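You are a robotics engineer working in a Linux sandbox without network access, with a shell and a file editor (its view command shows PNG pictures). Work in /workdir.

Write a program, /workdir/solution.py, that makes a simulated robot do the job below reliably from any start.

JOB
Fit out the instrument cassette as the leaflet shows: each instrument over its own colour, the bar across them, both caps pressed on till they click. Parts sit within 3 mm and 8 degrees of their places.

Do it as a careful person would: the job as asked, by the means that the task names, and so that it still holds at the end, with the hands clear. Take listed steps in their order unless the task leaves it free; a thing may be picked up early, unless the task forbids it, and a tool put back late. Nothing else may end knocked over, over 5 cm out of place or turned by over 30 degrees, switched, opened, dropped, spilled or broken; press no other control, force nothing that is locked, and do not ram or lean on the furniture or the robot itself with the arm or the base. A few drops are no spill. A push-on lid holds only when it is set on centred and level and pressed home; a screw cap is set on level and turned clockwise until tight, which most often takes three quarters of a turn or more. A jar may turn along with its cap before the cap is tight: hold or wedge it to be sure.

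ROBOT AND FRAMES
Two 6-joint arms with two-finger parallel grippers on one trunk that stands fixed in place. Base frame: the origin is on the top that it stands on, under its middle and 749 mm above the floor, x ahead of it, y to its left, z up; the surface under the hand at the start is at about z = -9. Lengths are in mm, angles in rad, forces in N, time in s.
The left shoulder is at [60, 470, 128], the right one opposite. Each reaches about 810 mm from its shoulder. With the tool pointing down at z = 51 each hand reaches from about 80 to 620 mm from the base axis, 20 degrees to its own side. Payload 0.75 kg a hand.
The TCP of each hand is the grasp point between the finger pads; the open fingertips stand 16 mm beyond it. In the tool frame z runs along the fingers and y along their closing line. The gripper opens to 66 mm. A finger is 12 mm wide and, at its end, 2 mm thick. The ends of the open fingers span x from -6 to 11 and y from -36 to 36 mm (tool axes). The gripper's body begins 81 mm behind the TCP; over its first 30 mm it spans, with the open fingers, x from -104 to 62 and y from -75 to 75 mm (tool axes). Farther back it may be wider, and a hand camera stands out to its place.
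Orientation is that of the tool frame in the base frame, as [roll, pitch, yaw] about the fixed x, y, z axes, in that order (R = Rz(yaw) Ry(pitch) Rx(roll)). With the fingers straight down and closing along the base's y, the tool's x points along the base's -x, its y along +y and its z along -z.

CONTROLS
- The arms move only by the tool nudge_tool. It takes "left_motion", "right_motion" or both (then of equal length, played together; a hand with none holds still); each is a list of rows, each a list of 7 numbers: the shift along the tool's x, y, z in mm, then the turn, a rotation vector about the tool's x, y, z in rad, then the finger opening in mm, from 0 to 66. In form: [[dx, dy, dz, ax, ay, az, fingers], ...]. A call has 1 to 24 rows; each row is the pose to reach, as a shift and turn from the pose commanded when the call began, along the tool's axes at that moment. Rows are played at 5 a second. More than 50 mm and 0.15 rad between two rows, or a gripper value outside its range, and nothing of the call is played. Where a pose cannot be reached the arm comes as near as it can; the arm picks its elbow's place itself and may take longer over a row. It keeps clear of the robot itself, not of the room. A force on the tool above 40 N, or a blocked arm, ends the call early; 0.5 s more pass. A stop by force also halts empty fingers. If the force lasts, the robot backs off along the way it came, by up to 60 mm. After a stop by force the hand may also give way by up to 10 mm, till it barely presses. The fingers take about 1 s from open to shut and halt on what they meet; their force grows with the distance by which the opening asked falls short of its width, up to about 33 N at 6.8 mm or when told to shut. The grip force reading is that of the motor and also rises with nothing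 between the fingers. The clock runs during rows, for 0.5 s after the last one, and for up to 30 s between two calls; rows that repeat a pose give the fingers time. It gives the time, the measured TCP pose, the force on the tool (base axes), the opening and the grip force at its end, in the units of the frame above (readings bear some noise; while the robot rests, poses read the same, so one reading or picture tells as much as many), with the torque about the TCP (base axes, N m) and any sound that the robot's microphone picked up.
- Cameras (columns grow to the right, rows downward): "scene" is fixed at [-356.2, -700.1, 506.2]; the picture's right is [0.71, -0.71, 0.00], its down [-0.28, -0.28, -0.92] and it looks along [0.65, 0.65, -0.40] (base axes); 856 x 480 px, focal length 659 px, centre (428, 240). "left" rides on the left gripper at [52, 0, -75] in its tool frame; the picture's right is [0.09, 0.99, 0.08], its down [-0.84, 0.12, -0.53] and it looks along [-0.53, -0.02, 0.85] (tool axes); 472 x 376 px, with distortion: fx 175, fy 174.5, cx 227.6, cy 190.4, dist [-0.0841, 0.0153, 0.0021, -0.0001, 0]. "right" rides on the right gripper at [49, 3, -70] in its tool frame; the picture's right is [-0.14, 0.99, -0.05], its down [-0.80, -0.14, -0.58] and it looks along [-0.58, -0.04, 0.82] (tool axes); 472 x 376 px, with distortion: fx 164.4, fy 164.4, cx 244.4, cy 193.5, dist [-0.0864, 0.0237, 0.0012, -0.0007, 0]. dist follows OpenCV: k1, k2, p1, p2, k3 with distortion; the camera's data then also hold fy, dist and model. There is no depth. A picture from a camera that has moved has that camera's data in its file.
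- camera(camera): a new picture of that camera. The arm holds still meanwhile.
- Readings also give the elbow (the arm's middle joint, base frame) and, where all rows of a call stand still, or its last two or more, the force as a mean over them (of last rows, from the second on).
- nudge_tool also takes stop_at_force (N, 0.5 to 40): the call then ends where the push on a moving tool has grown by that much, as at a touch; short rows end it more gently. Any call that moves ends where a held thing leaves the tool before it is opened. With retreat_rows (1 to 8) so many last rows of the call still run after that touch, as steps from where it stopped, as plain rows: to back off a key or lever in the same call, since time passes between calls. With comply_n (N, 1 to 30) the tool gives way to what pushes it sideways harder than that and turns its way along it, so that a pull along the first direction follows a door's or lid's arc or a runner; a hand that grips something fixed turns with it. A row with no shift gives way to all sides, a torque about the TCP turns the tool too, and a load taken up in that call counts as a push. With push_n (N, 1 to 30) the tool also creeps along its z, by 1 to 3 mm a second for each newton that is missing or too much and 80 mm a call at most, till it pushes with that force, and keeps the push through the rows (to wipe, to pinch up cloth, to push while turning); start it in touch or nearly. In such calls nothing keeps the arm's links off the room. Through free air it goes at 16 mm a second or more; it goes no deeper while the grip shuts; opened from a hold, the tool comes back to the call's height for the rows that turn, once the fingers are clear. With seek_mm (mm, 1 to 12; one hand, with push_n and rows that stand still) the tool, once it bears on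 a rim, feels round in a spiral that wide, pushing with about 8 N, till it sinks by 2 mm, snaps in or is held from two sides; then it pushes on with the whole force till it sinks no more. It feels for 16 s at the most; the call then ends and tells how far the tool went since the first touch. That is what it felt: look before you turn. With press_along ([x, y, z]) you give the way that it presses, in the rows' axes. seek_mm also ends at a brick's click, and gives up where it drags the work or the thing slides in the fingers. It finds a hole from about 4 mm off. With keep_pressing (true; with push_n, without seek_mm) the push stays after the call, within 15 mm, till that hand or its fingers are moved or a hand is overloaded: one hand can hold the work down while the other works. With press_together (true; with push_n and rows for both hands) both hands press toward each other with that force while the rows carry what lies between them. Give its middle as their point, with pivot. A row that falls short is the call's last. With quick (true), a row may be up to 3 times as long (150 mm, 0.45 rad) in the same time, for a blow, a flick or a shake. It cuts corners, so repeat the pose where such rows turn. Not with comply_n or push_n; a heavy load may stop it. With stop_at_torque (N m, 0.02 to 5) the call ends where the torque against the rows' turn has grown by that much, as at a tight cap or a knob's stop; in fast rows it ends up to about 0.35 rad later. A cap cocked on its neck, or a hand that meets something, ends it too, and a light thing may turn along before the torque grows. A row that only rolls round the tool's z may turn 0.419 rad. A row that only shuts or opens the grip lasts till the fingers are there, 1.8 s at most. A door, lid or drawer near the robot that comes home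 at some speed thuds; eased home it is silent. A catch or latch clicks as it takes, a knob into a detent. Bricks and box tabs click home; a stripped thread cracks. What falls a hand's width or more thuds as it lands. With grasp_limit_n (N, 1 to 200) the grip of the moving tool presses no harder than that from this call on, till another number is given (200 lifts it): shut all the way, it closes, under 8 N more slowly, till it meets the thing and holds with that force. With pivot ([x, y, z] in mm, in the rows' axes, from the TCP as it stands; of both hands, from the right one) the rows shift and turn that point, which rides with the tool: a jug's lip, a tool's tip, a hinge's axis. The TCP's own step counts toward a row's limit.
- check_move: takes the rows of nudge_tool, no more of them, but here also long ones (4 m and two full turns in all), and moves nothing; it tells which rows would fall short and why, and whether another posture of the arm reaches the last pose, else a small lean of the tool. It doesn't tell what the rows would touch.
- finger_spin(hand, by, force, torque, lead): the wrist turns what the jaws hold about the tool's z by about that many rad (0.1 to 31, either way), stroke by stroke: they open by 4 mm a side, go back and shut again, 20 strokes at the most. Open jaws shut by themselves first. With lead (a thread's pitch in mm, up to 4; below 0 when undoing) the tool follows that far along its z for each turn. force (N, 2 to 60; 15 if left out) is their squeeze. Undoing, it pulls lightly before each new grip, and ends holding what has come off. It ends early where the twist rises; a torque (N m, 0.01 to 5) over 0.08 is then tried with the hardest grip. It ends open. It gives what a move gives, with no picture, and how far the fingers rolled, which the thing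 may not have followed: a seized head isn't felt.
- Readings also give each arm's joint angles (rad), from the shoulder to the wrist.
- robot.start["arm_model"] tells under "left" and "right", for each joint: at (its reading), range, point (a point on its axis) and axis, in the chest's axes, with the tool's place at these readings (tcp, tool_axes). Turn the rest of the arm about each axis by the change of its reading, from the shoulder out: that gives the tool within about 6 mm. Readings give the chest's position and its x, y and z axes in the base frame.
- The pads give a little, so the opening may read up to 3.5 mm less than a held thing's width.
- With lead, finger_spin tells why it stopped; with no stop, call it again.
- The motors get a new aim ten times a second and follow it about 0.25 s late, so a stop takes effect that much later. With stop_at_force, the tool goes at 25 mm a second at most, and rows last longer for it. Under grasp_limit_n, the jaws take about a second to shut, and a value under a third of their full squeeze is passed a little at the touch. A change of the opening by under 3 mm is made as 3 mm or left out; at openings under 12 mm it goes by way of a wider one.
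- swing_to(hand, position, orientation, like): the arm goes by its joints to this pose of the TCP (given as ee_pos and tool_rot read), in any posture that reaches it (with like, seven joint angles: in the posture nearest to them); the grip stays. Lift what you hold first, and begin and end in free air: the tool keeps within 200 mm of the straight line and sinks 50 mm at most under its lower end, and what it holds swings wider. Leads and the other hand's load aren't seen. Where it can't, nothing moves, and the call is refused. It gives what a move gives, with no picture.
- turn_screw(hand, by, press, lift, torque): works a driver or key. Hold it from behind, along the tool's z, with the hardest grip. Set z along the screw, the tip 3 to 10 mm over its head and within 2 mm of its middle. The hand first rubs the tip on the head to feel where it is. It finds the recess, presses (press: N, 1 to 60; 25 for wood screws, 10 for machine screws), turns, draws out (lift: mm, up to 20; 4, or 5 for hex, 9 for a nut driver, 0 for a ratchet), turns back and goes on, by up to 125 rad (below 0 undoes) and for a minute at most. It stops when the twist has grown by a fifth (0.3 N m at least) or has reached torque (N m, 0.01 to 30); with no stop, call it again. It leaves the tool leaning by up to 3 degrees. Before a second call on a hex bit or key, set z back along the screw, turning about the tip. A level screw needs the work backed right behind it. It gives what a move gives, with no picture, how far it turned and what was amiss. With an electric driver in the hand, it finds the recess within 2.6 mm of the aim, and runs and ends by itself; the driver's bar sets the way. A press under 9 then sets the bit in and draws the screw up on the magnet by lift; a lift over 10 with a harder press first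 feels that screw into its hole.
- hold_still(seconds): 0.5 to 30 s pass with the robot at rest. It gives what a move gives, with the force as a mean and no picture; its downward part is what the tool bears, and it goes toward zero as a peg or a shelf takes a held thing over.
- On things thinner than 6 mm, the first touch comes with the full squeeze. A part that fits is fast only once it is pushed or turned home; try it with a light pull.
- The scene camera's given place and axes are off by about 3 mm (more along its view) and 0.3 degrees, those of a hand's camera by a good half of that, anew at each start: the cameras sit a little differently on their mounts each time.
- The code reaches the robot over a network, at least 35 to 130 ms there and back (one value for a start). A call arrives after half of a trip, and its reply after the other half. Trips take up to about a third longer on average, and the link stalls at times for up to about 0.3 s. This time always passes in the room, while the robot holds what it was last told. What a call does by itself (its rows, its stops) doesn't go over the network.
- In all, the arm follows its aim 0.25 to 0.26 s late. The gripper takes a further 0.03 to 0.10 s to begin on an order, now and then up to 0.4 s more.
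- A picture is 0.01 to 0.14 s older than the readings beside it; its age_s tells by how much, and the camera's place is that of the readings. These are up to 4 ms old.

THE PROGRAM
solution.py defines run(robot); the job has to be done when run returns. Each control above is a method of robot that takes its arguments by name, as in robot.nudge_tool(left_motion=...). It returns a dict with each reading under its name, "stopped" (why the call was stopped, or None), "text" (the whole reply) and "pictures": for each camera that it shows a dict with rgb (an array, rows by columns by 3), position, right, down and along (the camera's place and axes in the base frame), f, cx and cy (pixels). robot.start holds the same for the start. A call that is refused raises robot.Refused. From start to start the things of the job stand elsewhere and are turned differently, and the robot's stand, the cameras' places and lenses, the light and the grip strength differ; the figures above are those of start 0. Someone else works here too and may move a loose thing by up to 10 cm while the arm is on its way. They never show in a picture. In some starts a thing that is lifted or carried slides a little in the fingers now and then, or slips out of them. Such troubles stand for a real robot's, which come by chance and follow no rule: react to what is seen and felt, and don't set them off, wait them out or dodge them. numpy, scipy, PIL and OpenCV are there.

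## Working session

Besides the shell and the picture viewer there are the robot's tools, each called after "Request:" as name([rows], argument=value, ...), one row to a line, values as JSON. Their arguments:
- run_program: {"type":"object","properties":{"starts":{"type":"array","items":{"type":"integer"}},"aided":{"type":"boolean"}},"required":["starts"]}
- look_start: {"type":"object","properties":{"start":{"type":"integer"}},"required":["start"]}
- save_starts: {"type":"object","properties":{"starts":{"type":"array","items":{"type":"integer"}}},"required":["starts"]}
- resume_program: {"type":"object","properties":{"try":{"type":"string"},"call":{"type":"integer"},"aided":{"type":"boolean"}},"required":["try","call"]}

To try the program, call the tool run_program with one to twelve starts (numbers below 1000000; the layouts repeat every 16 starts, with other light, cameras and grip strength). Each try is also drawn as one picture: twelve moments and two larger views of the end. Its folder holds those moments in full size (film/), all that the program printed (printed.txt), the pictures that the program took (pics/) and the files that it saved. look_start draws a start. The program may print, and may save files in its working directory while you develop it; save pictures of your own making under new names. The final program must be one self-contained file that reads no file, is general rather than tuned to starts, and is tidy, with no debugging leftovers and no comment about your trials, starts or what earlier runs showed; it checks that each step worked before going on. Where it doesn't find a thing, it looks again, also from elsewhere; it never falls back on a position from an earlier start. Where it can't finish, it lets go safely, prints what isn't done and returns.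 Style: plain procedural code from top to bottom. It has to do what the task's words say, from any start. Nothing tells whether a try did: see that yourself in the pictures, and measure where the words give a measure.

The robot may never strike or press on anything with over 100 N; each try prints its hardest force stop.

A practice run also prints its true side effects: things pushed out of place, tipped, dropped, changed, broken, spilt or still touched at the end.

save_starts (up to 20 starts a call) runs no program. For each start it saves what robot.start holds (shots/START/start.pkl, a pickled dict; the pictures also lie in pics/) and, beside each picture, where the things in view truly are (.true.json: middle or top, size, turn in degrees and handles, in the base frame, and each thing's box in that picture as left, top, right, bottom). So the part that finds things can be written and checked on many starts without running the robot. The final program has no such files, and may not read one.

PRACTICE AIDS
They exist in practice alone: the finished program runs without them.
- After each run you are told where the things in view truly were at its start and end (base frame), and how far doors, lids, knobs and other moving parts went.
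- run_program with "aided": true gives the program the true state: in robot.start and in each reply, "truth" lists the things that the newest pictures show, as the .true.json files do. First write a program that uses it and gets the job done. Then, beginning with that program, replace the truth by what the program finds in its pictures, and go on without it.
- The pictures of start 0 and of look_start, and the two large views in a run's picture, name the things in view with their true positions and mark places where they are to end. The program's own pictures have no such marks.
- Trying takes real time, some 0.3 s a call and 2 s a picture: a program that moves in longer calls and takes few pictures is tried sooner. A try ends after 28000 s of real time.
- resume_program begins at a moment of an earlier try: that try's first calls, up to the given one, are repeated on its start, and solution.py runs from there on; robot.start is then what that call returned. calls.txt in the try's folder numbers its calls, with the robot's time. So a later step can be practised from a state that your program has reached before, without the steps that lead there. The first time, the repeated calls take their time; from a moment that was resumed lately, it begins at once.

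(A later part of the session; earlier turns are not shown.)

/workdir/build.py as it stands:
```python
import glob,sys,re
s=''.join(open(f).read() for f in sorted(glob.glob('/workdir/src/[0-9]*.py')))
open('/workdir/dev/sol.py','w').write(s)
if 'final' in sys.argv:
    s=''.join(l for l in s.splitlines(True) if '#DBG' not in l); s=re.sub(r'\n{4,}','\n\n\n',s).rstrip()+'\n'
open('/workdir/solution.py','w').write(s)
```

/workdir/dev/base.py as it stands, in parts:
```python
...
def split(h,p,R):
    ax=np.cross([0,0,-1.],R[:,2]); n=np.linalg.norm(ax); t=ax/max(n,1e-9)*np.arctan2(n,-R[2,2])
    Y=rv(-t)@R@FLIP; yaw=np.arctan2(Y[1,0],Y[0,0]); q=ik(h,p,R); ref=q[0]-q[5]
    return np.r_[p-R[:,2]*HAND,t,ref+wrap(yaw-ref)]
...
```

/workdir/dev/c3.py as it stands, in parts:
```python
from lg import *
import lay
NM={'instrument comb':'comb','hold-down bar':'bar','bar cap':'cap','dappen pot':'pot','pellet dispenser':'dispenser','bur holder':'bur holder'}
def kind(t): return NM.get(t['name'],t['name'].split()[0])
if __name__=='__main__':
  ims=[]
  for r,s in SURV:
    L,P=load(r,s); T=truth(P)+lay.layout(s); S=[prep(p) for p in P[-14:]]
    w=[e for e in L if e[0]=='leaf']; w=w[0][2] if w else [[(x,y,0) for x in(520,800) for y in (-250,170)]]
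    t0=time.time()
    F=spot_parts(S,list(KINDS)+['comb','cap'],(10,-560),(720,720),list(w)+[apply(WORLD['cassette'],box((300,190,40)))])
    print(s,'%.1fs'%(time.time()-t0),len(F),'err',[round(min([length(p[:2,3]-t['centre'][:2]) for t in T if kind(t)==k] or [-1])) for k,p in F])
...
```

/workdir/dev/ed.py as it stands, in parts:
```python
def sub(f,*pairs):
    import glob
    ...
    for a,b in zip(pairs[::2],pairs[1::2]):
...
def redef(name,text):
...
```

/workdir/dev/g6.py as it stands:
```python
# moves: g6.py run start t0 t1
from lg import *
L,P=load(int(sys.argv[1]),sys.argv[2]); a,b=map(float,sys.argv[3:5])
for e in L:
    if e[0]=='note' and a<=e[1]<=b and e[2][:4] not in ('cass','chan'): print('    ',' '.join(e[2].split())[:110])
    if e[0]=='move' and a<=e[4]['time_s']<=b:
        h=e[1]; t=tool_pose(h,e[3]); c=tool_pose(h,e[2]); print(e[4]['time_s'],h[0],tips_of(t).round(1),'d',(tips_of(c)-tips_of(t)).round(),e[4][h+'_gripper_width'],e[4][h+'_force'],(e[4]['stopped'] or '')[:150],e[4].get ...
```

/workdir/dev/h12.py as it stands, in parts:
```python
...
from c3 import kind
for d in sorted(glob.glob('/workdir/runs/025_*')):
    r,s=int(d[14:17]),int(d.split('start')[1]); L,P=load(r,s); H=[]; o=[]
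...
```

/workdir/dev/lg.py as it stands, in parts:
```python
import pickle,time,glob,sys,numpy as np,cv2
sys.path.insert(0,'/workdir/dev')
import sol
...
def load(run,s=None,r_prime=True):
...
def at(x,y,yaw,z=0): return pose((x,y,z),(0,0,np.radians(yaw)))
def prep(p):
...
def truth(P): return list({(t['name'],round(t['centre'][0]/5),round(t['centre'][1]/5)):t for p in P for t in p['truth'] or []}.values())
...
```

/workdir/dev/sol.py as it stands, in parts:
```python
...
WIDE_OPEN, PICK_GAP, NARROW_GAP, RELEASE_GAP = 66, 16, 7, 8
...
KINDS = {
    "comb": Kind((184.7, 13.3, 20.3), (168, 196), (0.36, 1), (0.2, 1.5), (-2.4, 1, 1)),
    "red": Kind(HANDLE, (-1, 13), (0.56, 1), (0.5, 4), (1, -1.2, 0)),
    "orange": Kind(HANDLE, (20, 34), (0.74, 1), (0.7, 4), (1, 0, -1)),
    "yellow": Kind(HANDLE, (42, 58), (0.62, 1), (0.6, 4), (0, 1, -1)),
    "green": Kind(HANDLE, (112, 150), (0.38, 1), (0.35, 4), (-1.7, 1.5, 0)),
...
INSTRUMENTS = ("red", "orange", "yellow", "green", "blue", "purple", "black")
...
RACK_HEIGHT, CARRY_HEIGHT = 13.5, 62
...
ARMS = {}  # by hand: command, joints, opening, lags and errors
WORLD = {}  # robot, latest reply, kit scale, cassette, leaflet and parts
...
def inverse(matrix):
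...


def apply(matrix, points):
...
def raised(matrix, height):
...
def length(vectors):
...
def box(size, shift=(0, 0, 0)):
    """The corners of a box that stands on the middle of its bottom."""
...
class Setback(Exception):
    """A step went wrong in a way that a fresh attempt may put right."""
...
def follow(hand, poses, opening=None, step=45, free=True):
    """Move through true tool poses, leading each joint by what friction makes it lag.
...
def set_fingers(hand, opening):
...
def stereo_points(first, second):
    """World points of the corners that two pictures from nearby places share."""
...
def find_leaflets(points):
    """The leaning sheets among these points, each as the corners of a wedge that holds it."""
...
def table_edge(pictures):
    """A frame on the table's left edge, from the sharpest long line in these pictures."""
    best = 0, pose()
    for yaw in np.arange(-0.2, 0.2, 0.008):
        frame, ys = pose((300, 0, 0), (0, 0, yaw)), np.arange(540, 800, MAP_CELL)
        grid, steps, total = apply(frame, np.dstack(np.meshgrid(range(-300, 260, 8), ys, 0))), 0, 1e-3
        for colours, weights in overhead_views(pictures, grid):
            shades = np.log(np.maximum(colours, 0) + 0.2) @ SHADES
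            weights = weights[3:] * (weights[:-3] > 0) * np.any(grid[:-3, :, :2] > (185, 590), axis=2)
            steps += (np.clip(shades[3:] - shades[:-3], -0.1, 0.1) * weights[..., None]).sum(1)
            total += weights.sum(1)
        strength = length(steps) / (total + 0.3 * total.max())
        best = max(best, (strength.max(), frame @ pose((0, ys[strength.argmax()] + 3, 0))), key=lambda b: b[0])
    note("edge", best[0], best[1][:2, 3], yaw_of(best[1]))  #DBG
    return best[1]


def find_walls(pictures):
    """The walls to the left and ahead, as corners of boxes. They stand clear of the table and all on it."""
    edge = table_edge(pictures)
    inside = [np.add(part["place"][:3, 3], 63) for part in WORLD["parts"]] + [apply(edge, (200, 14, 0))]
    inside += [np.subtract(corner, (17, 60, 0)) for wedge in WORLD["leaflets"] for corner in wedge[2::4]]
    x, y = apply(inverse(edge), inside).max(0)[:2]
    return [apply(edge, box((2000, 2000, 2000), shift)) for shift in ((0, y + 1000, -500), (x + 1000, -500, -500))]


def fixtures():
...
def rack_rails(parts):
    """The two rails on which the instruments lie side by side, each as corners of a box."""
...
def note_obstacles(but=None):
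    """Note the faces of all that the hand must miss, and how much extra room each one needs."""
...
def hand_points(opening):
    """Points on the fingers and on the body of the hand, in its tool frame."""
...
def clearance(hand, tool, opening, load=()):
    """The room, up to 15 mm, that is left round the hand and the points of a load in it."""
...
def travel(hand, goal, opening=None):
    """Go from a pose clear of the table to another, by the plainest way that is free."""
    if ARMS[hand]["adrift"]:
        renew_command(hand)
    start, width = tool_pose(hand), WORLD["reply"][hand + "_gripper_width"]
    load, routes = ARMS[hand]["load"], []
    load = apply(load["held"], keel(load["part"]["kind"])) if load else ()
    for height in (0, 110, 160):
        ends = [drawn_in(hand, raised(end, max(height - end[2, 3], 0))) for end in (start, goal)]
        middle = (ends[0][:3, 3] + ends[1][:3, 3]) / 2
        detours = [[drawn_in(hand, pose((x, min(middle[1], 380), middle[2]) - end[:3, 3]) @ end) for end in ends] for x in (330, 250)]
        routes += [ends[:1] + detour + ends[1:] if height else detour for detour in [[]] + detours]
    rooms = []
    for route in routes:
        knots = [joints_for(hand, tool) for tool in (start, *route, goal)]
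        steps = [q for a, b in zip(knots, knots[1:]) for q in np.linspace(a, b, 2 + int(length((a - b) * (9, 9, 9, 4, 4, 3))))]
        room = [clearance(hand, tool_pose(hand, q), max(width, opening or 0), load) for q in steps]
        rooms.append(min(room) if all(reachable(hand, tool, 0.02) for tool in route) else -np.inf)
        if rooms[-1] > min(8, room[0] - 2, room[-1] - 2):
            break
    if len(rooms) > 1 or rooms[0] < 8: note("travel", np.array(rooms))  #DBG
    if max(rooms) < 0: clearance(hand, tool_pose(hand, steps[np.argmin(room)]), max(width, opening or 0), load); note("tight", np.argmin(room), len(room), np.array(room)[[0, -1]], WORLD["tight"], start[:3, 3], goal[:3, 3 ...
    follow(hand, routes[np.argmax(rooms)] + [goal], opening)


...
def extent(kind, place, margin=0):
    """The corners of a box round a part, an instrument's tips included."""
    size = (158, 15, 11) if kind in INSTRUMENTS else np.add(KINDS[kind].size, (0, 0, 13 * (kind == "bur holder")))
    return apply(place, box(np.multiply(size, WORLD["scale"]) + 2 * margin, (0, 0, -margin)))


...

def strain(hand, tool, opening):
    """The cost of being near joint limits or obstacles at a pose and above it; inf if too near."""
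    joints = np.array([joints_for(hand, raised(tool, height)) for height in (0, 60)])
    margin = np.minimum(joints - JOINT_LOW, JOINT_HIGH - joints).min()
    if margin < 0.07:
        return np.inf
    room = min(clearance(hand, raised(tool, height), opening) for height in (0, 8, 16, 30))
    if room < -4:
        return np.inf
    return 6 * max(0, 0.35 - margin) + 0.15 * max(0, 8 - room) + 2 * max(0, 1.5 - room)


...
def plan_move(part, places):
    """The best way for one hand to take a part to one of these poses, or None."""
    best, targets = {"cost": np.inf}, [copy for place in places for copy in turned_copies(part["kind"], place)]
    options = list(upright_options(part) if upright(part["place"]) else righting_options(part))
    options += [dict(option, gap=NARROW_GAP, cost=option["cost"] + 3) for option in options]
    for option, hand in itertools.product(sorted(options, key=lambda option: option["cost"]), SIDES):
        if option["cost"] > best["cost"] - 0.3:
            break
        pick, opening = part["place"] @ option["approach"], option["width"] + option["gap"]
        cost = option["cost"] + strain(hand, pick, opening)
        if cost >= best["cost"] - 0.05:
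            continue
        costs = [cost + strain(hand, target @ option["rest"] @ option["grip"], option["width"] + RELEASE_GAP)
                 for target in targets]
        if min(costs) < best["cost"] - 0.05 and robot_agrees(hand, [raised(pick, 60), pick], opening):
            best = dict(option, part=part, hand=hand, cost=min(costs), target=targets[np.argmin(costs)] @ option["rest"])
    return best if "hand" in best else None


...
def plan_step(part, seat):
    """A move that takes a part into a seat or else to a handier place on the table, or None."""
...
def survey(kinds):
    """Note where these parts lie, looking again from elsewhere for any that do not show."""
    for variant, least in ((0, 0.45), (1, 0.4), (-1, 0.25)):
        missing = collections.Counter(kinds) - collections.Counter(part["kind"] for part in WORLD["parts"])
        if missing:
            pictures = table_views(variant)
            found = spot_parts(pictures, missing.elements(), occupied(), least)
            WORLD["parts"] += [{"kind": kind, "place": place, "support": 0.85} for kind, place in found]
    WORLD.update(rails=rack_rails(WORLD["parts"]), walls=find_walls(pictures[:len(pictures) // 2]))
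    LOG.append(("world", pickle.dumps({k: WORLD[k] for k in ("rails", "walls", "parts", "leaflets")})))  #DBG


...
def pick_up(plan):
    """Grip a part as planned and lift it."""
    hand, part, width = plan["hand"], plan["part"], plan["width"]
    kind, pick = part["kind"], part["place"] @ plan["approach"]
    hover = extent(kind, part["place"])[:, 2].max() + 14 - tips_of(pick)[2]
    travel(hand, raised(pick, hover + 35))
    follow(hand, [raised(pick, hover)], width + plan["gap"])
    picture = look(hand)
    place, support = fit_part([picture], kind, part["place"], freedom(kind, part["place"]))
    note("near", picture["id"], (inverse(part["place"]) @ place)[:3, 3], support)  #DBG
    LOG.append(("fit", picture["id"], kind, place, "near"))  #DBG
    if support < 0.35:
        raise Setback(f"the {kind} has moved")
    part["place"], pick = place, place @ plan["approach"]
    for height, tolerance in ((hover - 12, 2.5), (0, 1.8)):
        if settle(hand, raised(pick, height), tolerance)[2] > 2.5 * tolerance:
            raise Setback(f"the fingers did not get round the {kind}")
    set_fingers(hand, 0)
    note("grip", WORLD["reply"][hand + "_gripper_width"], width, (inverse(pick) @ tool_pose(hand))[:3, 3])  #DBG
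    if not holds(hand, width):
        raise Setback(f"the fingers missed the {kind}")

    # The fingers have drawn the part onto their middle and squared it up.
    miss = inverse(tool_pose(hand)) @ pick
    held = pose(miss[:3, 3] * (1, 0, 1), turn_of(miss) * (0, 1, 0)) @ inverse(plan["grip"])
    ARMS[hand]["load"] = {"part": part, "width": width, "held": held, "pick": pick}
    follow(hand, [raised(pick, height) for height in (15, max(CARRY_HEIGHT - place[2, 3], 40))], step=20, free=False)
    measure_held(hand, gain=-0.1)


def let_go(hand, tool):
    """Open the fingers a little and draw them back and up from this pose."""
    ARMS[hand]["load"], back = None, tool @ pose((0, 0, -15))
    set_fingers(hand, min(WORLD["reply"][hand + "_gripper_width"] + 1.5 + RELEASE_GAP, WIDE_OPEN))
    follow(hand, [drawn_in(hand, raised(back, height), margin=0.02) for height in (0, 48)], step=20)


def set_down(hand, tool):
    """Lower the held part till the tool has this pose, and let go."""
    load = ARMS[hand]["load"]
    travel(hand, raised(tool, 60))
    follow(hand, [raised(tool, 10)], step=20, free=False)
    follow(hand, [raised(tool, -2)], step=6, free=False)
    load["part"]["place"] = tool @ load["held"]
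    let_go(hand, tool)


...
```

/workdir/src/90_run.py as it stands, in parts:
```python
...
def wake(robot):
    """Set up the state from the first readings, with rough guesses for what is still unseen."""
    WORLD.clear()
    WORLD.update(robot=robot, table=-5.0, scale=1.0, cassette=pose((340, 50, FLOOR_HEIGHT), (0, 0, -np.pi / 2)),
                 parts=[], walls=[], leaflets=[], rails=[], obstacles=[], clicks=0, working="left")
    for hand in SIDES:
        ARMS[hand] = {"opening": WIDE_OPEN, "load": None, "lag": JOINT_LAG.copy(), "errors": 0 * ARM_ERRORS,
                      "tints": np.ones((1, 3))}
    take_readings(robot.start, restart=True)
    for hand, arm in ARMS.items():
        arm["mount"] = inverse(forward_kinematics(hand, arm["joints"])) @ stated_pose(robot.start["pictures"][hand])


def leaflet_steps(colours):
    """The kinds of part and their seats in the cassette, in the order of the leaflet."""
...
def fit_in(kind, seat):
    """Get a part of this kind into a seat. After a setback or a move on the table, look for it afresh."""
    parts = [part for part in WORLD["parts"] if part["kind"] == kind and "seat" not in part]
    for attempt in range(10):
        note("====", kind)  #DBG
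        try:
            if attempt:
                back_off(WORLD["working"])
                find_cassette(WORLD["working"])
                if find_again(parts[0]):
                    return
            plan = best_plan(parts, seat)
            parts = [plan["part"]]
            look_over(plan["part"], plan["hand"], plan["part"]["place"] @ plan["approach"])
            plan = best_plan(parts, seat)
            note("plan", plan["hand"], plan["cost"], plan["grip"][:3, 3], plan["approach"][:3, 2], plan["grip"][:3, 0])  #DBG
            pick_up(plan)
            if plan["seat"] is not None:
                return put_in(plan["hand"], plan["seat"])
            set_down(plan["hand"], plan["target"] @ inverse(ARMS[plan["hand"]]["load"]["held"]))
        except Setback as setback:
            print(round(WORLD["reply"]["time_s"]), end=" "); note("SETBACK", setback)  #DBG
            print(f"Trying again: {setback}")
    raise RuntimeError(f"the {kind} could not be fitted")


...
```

View /workdir/v/a.png

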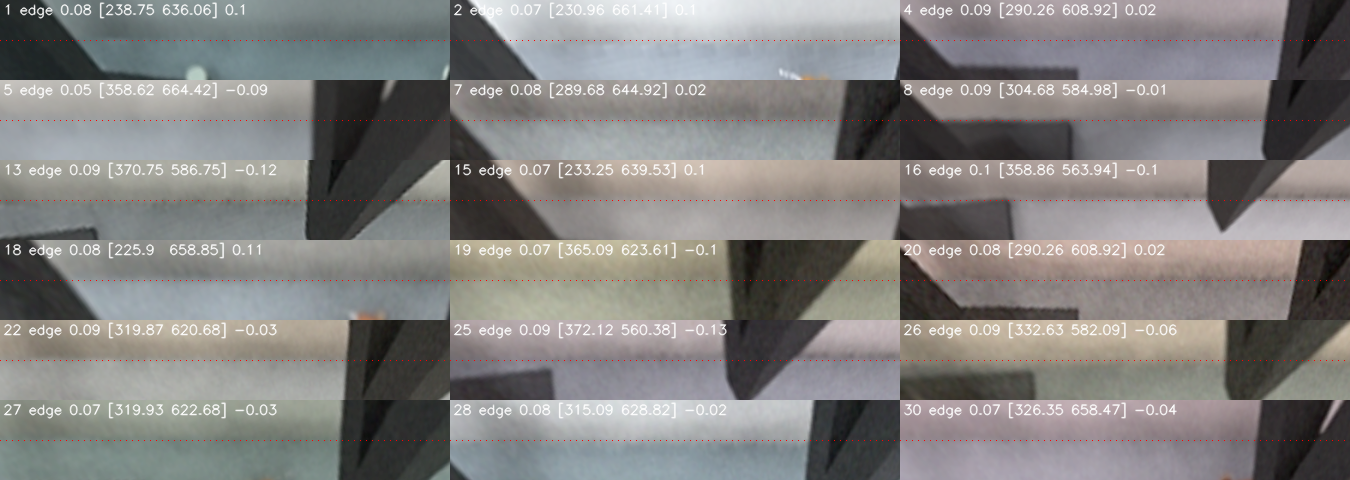

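```bash
cd /workdir && python3 - <<'E'
import sys; sys.path.insert(0,'/workdir/dev')
from ed import *
redef('find_walls','''
def find_walls(pictures):
    """The walls to the left and ahead, as corners of boxes. They stand clear of the table and all on it."""
    edge = table_edge(pictures)
    inside = [apply(inverse(edge), part["place"][:3, 3]) + 63 for part in WORLD["parts"]]
    inside += [apply(inverse(edge), corner) - (17, 60, 0) for wedge in WORLD["leaflets"] for corner in wedge[2::4]]
    x, y, _ = np.max(inside + [(200, 14, 0)], axis=0)
    return [apply(edge, box((2000, 2000, 2000), shift)) for shift in ((0, y + 1000, -500), (x + 1000, -500, -500))]
''')
sub('50','np.arange(540, 800','np.arange(520, 800')
E
python3 build.py; cd dev; cat > f5.py <<'E'
from lg import *
from c3 import kind
def setup(r,s):
    L,P=load(r,s); T=truth(P[:36])
    T=[t for i,t in enumerate(T) if not any(u['name']==t['name'] and length(np.subtract(u['centre'][:2],t['centre'][:2]))<25 for u in T[:i])]
    WORLD['leaflets']=find_leaflets(np.vstack([stereo_points(P[18],P[19]),stereo_points(P[20],P[21])]))
    WORLD['parts']=[dict(kind=kind(t),place=at(*t['centre'][:2],t['yaw']+90*(kind(t) in INSTRUMENTS),RACK_HEIGHT*(kind(t) in INSTRUMENTS))) for t in T if kind(t) in KINDS]
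    WORLD['rails']=rack_rails(WORLD['parts']); WORLD['walls']=find_walls([prep(p) for p in P[22:29]]); return L,P
if __name__=='__main__':
  for d in sorted(glob.glob('/workdir/runs/025_*')+glob.glob('/workdir/runs/022_start[578]')+glob.glob('/workdir/runs/019_start1'))[int(sys.argv[1])::2]:
    r,s=int(d[14:17]),int(d.split('start')[1]); L,P=setup(r,s); o=[]
    for k,seat in leaflet_steps(INSTRUMENTS):
        pl=[b for p in WORLD['parts'] if p['kind']==k and 'seat' not in p for b in [plan_step(p,seat)] if b]
        if not pl: o.append(k+' NONE'); continue
        b=min(pl,key=lambda b:b['cost']); p=b['part']; note_obstacles(p); rm=[]
        for t,g in ((p['place']@b['approach'],b['gap']),(b['target']@b['grip'],RELEASE_GAP)): rm.append(min(clearance(b['hand'],raised(t,h),b['width']+g) for h in (0,8,16,30)))
        if b['cost']>2.8 or min(rm)<1: o.append('%s %s%.1f rm%.0f/%.0f ln%.2f;'%(k[:4],b['hand'][0],b['cost'],*rm,abs(b['approach'][2,1])))
        p.update(seat=seat,place=WORLD['cassette']@seat)
    print(s,*o,flush=True)
E
(python3 f5.py 0 > /tmp/o3 2>&1 &); python3 f5.py 1 > /tmp/o6 2>&1; sleep 15; cat /tmp/o3 /tmp/o6 | cut -c1-260
```

```text
1 cap l6.6 rm2/5 ln0.15;
7 comb r3.4 rm10/8 ln0.00;
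13 blac l4.3 rm15/0 ln0.15;
16 blac l3.2 rm15/1 ln0.00;
19
22 blac l3.6 rm15/0 ln0.00;
26 blac l2.7 rm15/1 ln0.00;
28 blac l3.6 rm15/0 ln0.00;
5 blac l3.8 rm15/0 ln0.00; pot r6.1 rm3/3 ln0.15;
8 blac l3.2 rm15/1 ln0.00;
15
18 blac l3.5 rm15/0 ln0.00;
20 comb r3.3 rm5/15 ln0.00; comb l5.9 rm1/15 ln0.15; blac l2.2 rm15/1 ln0.00;
25 blac l4.6 rm5/1 ln0.00; disp r4.6 rm2/3 ln0.00; cap r5.2 rm5/6 ln0.15;
27 bur  r15.4 rm3/-2 ln0.00;
30 comb r3.1 rm15/15 ln0.00; blac l3.2 rm15/1 ln0.00; bar r3.3 rm15/4 ln0.00;
```

```bash
cd /workdir && python3 - <<'E'
import sys; sys.path.insert(0,'/workdir/dev')
from ed import *
sub('65','''    options += [dict(option, gap=NARROW_GAP''','''    for option, tried in itertools.product(options, part["tried"]):
        option["cost"] += 2 * (length((option["grip"] - tried)[:3, :3].ravel()) < 0.3)
    options += [dict(option, gap=NARROW_GAP''','''one of these poses, or None."""
    best, targets''','''one of these poses, or None. Fresh grips are preferred."""
    best, targets''')
sub('68','"support": 0.85}','"support": 0.85, "tried": []}')
sub('70','''    for height, tolerance in''','''    part["tried"].append(plan["grip"])
    for height, tolerance in''')
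sub('50','''    follow(hand, routes[np.argmax''','''    if max(rooms) < min(-20, room[0] - 2):
        raise Setback(f"the {hand} arm has no free way")
    follow(hand, routes[np.argmax''','else -np.inf)','else min(room) - 30)')
E
python3 build.py; cd dev; sed -i "s/dict(kind=kind(t),/dict(tried=[],kind=kind(t),/" f5.py; python3 sm.py 25 15 | cut -c1-200 | sed -n 3,9p; python3 g6.py 25 15 795 803 | tail -3; python3 g6.py 25 15 870 890 | tail -6; grep -h "travel" ../runs/025_start1[689]/notes.txt | grep inf | head -3
```

```text
blac 506 L111(261 547 13 0.0 0.0 1.0 86) trav-1 l10.9 o91 n88 h89-67 ch2 hops12 d9/7 !the black does not go into its place
blac 620 L127(262 548 13 0.0 0.0 1.0 88) trav-1 trav-1 l15.7 o92 n86 h87-56 ch4 hops12 d6/7 d4/-1 !the black does not go into its place
blac 733 L144(263 550 12 0.0 0.0 1.0 87) trav-1 l32.3 o97 n90 h78-78 ch1 !the left arm stopped: stopped in row 5 (left hand): the force on the t
blac 819 L152(265 548 13 -0.0 0.0 1.0 88) trav-2 trav-2 trav-2 l24.2 o93 n88 h89-59 ch1 hops2 d1/0 d1/0 !the left arm stopped: stopped in row 7 (left hand): the force on the t
blac 887 !the left arm stopped: stopped in row 3 (left hand): the force on the t
blac 894 !the left arm stopped: stopped in row 3 (left hand): the force on the t
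blac 902 !the left arm stopped: stopped in row 8 (left hand): the force on the t
801.8 l [156.5 261.    3.7] d [0. 0. 0.] 10.3 [1.3, 1.0, 2.9] stopped in row 5 (left hand): the force on the tool passed its limit at 46 N (the readings are from after the stop); the commanded pose is now the mea 
     SETBACK the left arm stopped: stopped in row 5 (left hand): the force on the tool passed its limit at 46 N (th
     ==== black
     SETBACK the left arm stopped: stopped in row 7 (left hand): the force on the tool passed its limit at 40 N (th
     ==== black
885.6 l [343.9   0.8  19.8] d [-1.  1. -1.] 24.2 [4.3, -9.9, 2.7]  
886.6 l [340.6  -3.7  19.9] d [0. 0. 0.] 24.9 [9.4, -26.1, 7.5] stopped in row 3 (left hand): the force on the tool passed its limit at 40 N (the readings are from after the stop); the commanded pose is now the mea 
     SETBACK the left arm stopped: stopped in row 3 (left hand): the force on the tool passed its limit at 40 N (th
     ==== black
```

```bash
cd /workdir && python3 - <<'E'
import sys; sys.path.insert(0,'/workdir/dev')
from ed import *
sub('65','def strain(hand, tool, opening):','def strain(hand, tool, opening, least=-4):','if room < -4:','if room < least:',
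'''        costs = [cost + strain(hand, target @ option["rest"] @ option["grip"], option["width"] + RELEASE_GAP)
                 for target in targets]''','''        costs = [cost + strain(hand, target @ option["rest"] @ option["grip"], option["width"] + RELEASE_GAP,
                               least=-min(len(part["tried"]), 3)) for target in targets]''')
sub('60','(158, 15, 11)','(158, 12, 11)')
sub('70','''    set_fingers(hand, min(WORLD["reply"][hand + "_gripper_width"] + 1.5 + RELEASE_GAP, WIDE_OPEN))
''','''    opening = min(WORLD["reply"][hand + "_gripper_width"] + 1.5 + RELEASE_GAP, WIDE_OPEN)
    set_fingers(hand, ARMS[hand]["opening"] or opening)
''','''    """Lower the held part till the tool has this pose, and let go."""
    load = ARMS[hand]["load"]
''','''    """Lower the held part till the tool has this pose or the fingers near the table, and let go."""
    load = ARMS[hand]["load"]
    fingers = apply(tool, hand_points(round(load["width"] + RELEASE_GAP))[0])
    tool = raised(tool, max(0, 2.5 - fingers[:, 2].min()))
''')
E
python3 build.py; cd dev; (python3 f5.py 0 > /tmp/o3 2>&1 &); python3 f5.py 1 > /tmp/o6 2>&1; sleep 10; cat /tmp/o3 /tmp/o6 | cut -c1-200 | grep ';'
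```

```text
1 cap l6.6 rm2/5 ln0.15;
7 comb r3.4 rm10/8 ln0.00;
5 pot r6.1 rm3/3 ln0.15;
20 comb r3.3 rm5/15 ln0.00; comb l5.9 rm1/15 ln0.15;
25 disp r4.6 rm2/3 ln0.00; cap r5.2 rm5/6 ln0.15;
27 bur  r36.2 rm3/12 ln0.00;
30 comb r3.1 rm15/15 ln0.00; bar r3.3 rm15/4 ln0.00;
```

Request:
run_program(starts=[17,13,15,27], aided=true)

```text
start 17: the program ran to its end; ended at 691 s after 708 calls; force stops 0; side effects: none; picture: runs/026_start17/film.png
truly, at the start (base frame, mm): instrument comb middle [97.0, 139.0, 1.0], turned 24.0 degrees; instrument comb middle [210.0, -183.0, 1.0], turned 34.0 degrees; red mirror middle [276.0, 499.0, 10.0], turned -89.0 degrees; orange probe middle [276.0, 540.0, 10.0], turned -89.0 degrees; yellow explorer middle [283.0, 292.0, 10.0], turned 91.0 degrees; green scaler middle [281.0, 332.0, 10.0], turned -89.0 degrees; blue plugger middle [279.0, 416.0, 10.0], turned -89.0 degrees; purple burnisher middle [281.0, 375.0, 10.0], turned -89.0 degrees; black excavator middle [278.0, 458.0, 10.0], turned -89.0 degrees; dappen pot middle [146.0, -39.0, 7.0], turned 90.0 degrees; bur holder middle [69.0, -224.0, 11.0], turned -45.0 degrees; pellet dispenser middle [304.0, -250.0, 7.0], turned -59.0 degrees; hold-down bar middle [210.0, -107.0, -4.0], turned 12.0 degrees; bar cap middle [385.0, 607.0, -2.0], turned 96.0 degrees; bar cap middle [142.0, 579.0, -2.0], turned 1.0 degrees; instrument cassette middle [310.0, 95.0, 14.0], turned -84.0 degrees
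truly, at the end (base frame, mm): instrument comb middle [340.0, 129.0, 5.0], turned -84.0 degrees; instrument comb middle [273.0, 122.0, 5.0], turned -84.0 degrees; red mirror middle [299.0, 205.0, 10.0], turned -84.0 degrees; orange probe middle [301.0, 178.0, 10.0], turned -84.0 degrees; yellow explorer middle [304.0, 152.0, 10.0], turned -84.0 degrees; green scaler middle [307.0, 126.0, 10.0], turned -84.0 degrees; blue plugger middle [308.0, 99.0, 10.0], turned -85.0 degrees; purple burnisher middle [312.0, 73.0, 10.0], turned -84.0 degrees; black excavator middle [315.0, 46.0, 10.0], turned -84.0 degrees; dappen pot middle [378.0, -13.0, 11.0], turned -7.0 degrees; bur holder middle [321.0, -18.0, 15.0], turned 96.0 degrees; pellet dispenser middle [264.0, -24.0, 11.0], turned 96.0 degrees; hold-down bar middle [306.0, 127.0, 23.0], turned 96.0 degrees; bar cap middle [295.0, 233.0, 37.0], turned 129.0 degrees; model molar middle [340.0, -442.0, 19.0], turned -84.0 degrees; model premolar middle [290.0, -448.0, 20.0], turned -84.0 degrees
Stopped, as the next part is out of reach. Not fitted: cap.

start 13: the program ran to its end; ended at 762 s after 560 calls; force stops 0; side effects: none; picture: runs/026_start13/film.png
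truly, at the start (base frame, mm): instrument comb middle [349.0, -184.0, 4.0], turned -15.0 degrees; instrument comb middle [353.0, -432.0, 4.0], turned -18.0 degrees; red mirror middle [341.0, 346.0, 13.0], turned -125.0 degrees; orange probe middle [431.0, 478.0, 13.0], turned -124.0 degrees; yellow explorer middle [296.0, 280.0, 13.0], turned -124.0 degrees; green scaler middle [386.0, 412.0, 13.0], turned -124.0 degrees; blue plugger middle [318.0, 313.0, 13.0], turned -124.0 degrees; purple burnisher middle [409.0, 445.0, 13.0], turned -124.0 degrees; black excavator middle [363.0, 379.0, 13.0], turned -124.0 degrees; dappen pot middle [108.0, -341.0, 11.0], turned -108.0 degrees; bur holder middle [567.0, -333.0, 14.0], turned -18.0 degrees; pellet dispenser middle [222.0, -69.0, 11.0], turned 11.0 degrees; hold-down bar middle [399.0, -287.0, 0.0], turned -33.0 degrees; bar cap middle [230.0, 91.0, 2.0], turned 115.0 degrees; bar cap middle [552.0, 241.0, 2.0], turned 65.0 degrees; instrument cassette middle [403.0, 17.0, 17.0], turned -99.0 degrees
truly, at the end (base frame, mm): instrument comb middle [380.0, 46.0, 8.0], turned -99.0 degrees; instrument comb middle [444.0, 36.0, 8.0], turned -99.0 degrees; red mirror middle [425.0, 116.0, 13.0], turned -99.0 degrees; orange probe middle [420.0, 91.0, 13.0], turned -99.0 degrees; yellow explorer middle [415.0, 66.0, 13.0], turned -100.0 degrees; green scaler middle [411.0, 40.0, 13.0], turned -100.0 degrees; blue plugger middle [407.0, 15.0, 13.0], turned -100.0 degrees; purple burnisher middle [404.0, -10.0, 13.0], turned -99.0 degrees; black excavator middle [399.0, -36.0, 13.0], turned -100.0 degrees; dappen pot middle [443.0, -106.0, 14.0], turned -69.0 degrees; bur holder middle [388.0, -97.0, 18.0],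 turned 80.0 degrees; pellet dispenser middle [334.0, -88.0, 14.0], turned -9.0 degrees; hold-down bar middle [411.0, 41.0, 26.0], turned -100.0 degrees; bar cap middle [428.0, 142.0, 40.0], turned 36.0 degrees; bar cap middle [394.0, -61.0, 40.0], turned -52.0 degrees; instrument rest middle [363.0, 379.0, 6.0], turned -124.0 degrees
The cassette is fitted out.

start 15: the program ran to its end; ended at 742 s after 539 calls; force stops 0; side effects: none; picture: runs/026_start15/film.png
truly, at the start (base frame, mm): instrument comb middle [118.0, -96.0, 4.0], turned -3.0 degrees; instrument comb middle [325.0, -134.0, 4.0], turned 3.0 degrees; red mirror middle [270.0, 301.0, 13.0], turned -88.0 degrees; orange probe middle [265.0, 426.0, 13.0], turned -88.0 degrees; yellow explorer middle [262.0, 509.0, 13.0], turned 92.0 degrees; green scaler middle [264.0, 468.0, 13.0], turned 92.0 degrees; blue plugger middle [267.0, 386.0, 13.0], turned -88.0 degrees; purple burnisher middle [268.0, 343.0, 13.0], turned 92.0 degrees; black excavator middle [261.0, 550.0, 13.0], turned -88.0 degrees; dappen pot middle [135.0, 56.0, 11.0], turned 155.0 degrees; bur holder middle [497.0, -224.0, 15.0], turned -153.0 degrees; pellet dispenser middle [549.0, -272.0, 11.0], turned 63.0 degrees; hold-down bar middle [235.0, -211.0, 0.0], turned -6.0 degrees; bar cap middle [375.0, 414.0, 2.0], turned 57.0 degrees; bar cap middle [415.0, 503.0, 2.0], turned -98.0 degrees; model premolar middle [391.0, -487.0, 26.0], turned -84.0 degrees
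truly, at the end (base frame, mm): instrument comb middle [335.0, 134.0, 8.0], turned 96.0 degrees; instrument comb middle [267.0, 127.0, 8.0], turned 96.0 degrees; red mirror middle [293.0, 210.0, 13.0], turned -84.0 degrees; orange probe middle [296.0, 182.0, 13.0], turned -84.0 degrees; yellow explorer middle [300.0, 156.0, 13.0], turned -84.0 degrees; green scaler middle [302.0, 130.0, 13.0], turned -84.0 degrees; blue plugger middle [303.0, 103.0, 13.0], turned -84.0 degrees; purple burnisher middle [307.0, 78.0, 13.0], turned -84.0 degrees; black excavator middle [308.0, 50.0, 13.0], turned -84.0 degrees; dappen pot middle [373.0, -9.0, 15.0], turned -84.0 degrees; bur holder middle [316.0, -14.0, 19.0], turned 96.0 degrees; pellet dispenser middle [259.0, -20.0, 15.0], turned -84.0 degrees; hold-down bar middle [301.0, 131.0, 26.0], turned -84.0 degrees; bar cap middle [289.0, 236.0, 41.0], turned -40.0 degrees; bar cap middle [312.0, 24.0, 41.0], turned 74.0 degrees; model molar middle [331.0, -434.0, 25.0], turned -84.0 degrees
517 Trying again: the bur holder is not where it was
The cassette is fitted out.

start 27: the program ran to its end; ended at 755 s after 565 calls; force stops 0; side effects: none; picture: runs/026_start27/film.png
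truly, at the start (base frame, mm): instrument comb middle [295.0, -126.0, 2.0], turned -25.0 degrees; instrument comb middle [374.0, -303.0, 2.0], turned 30.0 degrees; red mirror middle [355.0, 403.0, 11.0], turned -51.0 degrees; orange probe middle [251.0, 529.0, 11.0], turned -51.0 degrees; yellow explorer middle [406.0, 339.0, 11.0], turned -51.0 degrees; green scaler middle [380.0, 370.0, 11.0], turned -51.0 degrees; blue plugger middle [277.0, 498.0, 11.0], turned -51.0 degrees; purple burnisher middle [303.0, 467.0, 11.0], turned -51.0 degrees; black excavator middle [329.0, 434.0, 11.0], turned -51.0 degrees; dappen pot middle [203.0, 109.0, 8.0], turned -57.0 degrees; bur holder middle [622.0, -221.0, 12.0], turned -26.0 degrees; pellet dispenser middle [253.0, -327.0, 8.0], turned 45.0 degrees; hold-down bar middle [296.0, -191.0, -2.0], turned -7.0 degrees; bar cap middle [567.0, 286.0, 0.0], turned -1.0 degrees; bar cap middle [554.0, 511.0, 0.0], turned 177.0 degrees; model molar middle [387.0, -467.0, 19.0], turned -92.0 degrees
truly, at the end (base frame, mm): instrument comb middle [419.0, 94.0, 6.0], turned -92.0 degrees; instrument comb middle [353.0, 97.0, 6.0], turned -92.0 degrees; red mirror middle [389.0, 174.0, 11.0], turned -92.0 degrees; orange probe middle [387.0, 147.0, 11.0], turned -92.0 degrees; yellow explorer middle [387.0, 121.0, 11.0], turned -92.0 degrees; green scaler middle [386.0, 96.0, 11.0], turned -92.0 degrees; blue plugger middle [385.0, 69.0, 11.0], turned -92.0 degrees; purple burnisher middle [384.0, 43.0, 11.0], turned -92.0 degrees; black excavator middle [383.0, 16.0, 11.0], turned -92.0 degrees; dappen pot middle [438.0, -50.0, 12.0], turned -83.0 degrees; bur holder middle [382.0, -47.0, 16.0], turned 88.0 degrees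; pellet dispenser middle [325.0, -45.0, 12.0], turned 178.0 degrees; hold-down bar middle [386.0, 96.0, 24.0], turned -92.0 degrees; bar cap middle [382.0, -9.0, 38.0], turned -4.0 degrees; bar cap middle [389.0, 201.0, 38.0], turned 86.0 degrees; model premolar middle [290.0, -463.0, 20.0], turned -92.0 degrees
The cassette is fitted out.
```

```bash
cd /workdir && ls && wc -l src/*.py && cd dev && python3 sm.py 26 2>&1 | head -120
```

```text
build.py
dev
pics
runs
shots
solution.py
src
start0
v
   98 src/00_head.py
  117 src/10_geometry.py
  124 src/20_motion.py
   88 src/30_camera.py
  197 src/40_cassette.py
  196 src/50_obstacles.py
  136 src/55_outline.py
  202 src/60_parts.py
  154 src/65_plan.py
  126 src/68_look.py
  205 src/70_handle.py
  105 src/90_run.py
 1748 total
start 13 762 cpu 33.12
pot  563 refu6 r1.0 o92 n68 h63-63 ch1 hops1 d0/0 C130 0.6 -0.1 -0.1 1 15 0 s91
start 15 742 cpu 34.55
bur  509 o1 !the bur holder is not where it was
bur  517 L119(406 -245 0 -0.0 -0.0 1.0 92) r0.0 o96 n92 h77-52 ch1 hops1 d-1/-1 C129 -0.3 -0.1 -1.1 -1 -7 15 s83
bar  639 r1.6 o94 n99 h86-54 ch1 hops1 d0/1 C144 0.5 -0.9 2.5 5 18 0 s60
start 17 691 cpu 74.99
bar  555 r1.6 o87 n87 h91-38 ch1 hops1 d1/2 C139 0.9 -1.2 2.0 3 19 -7 s54 NOCAS NOCAS
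cap  586 refu112 l0.8 o94 n89 h67-53 ch3 hops1 d2/2 P15:20N snap NOCAS
cap  654 refu112
start 27 754 cpu 37.76
bur  492 trav-14 r35.3 o87 n93 h72-72 ch1
bur  547 L120(199 -38 0 0.0 0.0 1.0 96) r0.0 o92 n91 h82-61 ch1 hops1 d-1/-1 C130 -0.1 0.4 -0.6 -3 -19 -1 s88
bar  637 r1.9 o97 n99 h87-53 ch1 hops1 d-0/1 C147 0.3 -0.3 2.0 6 9 2 s63 NOCAS NOCAS NOCAS
```

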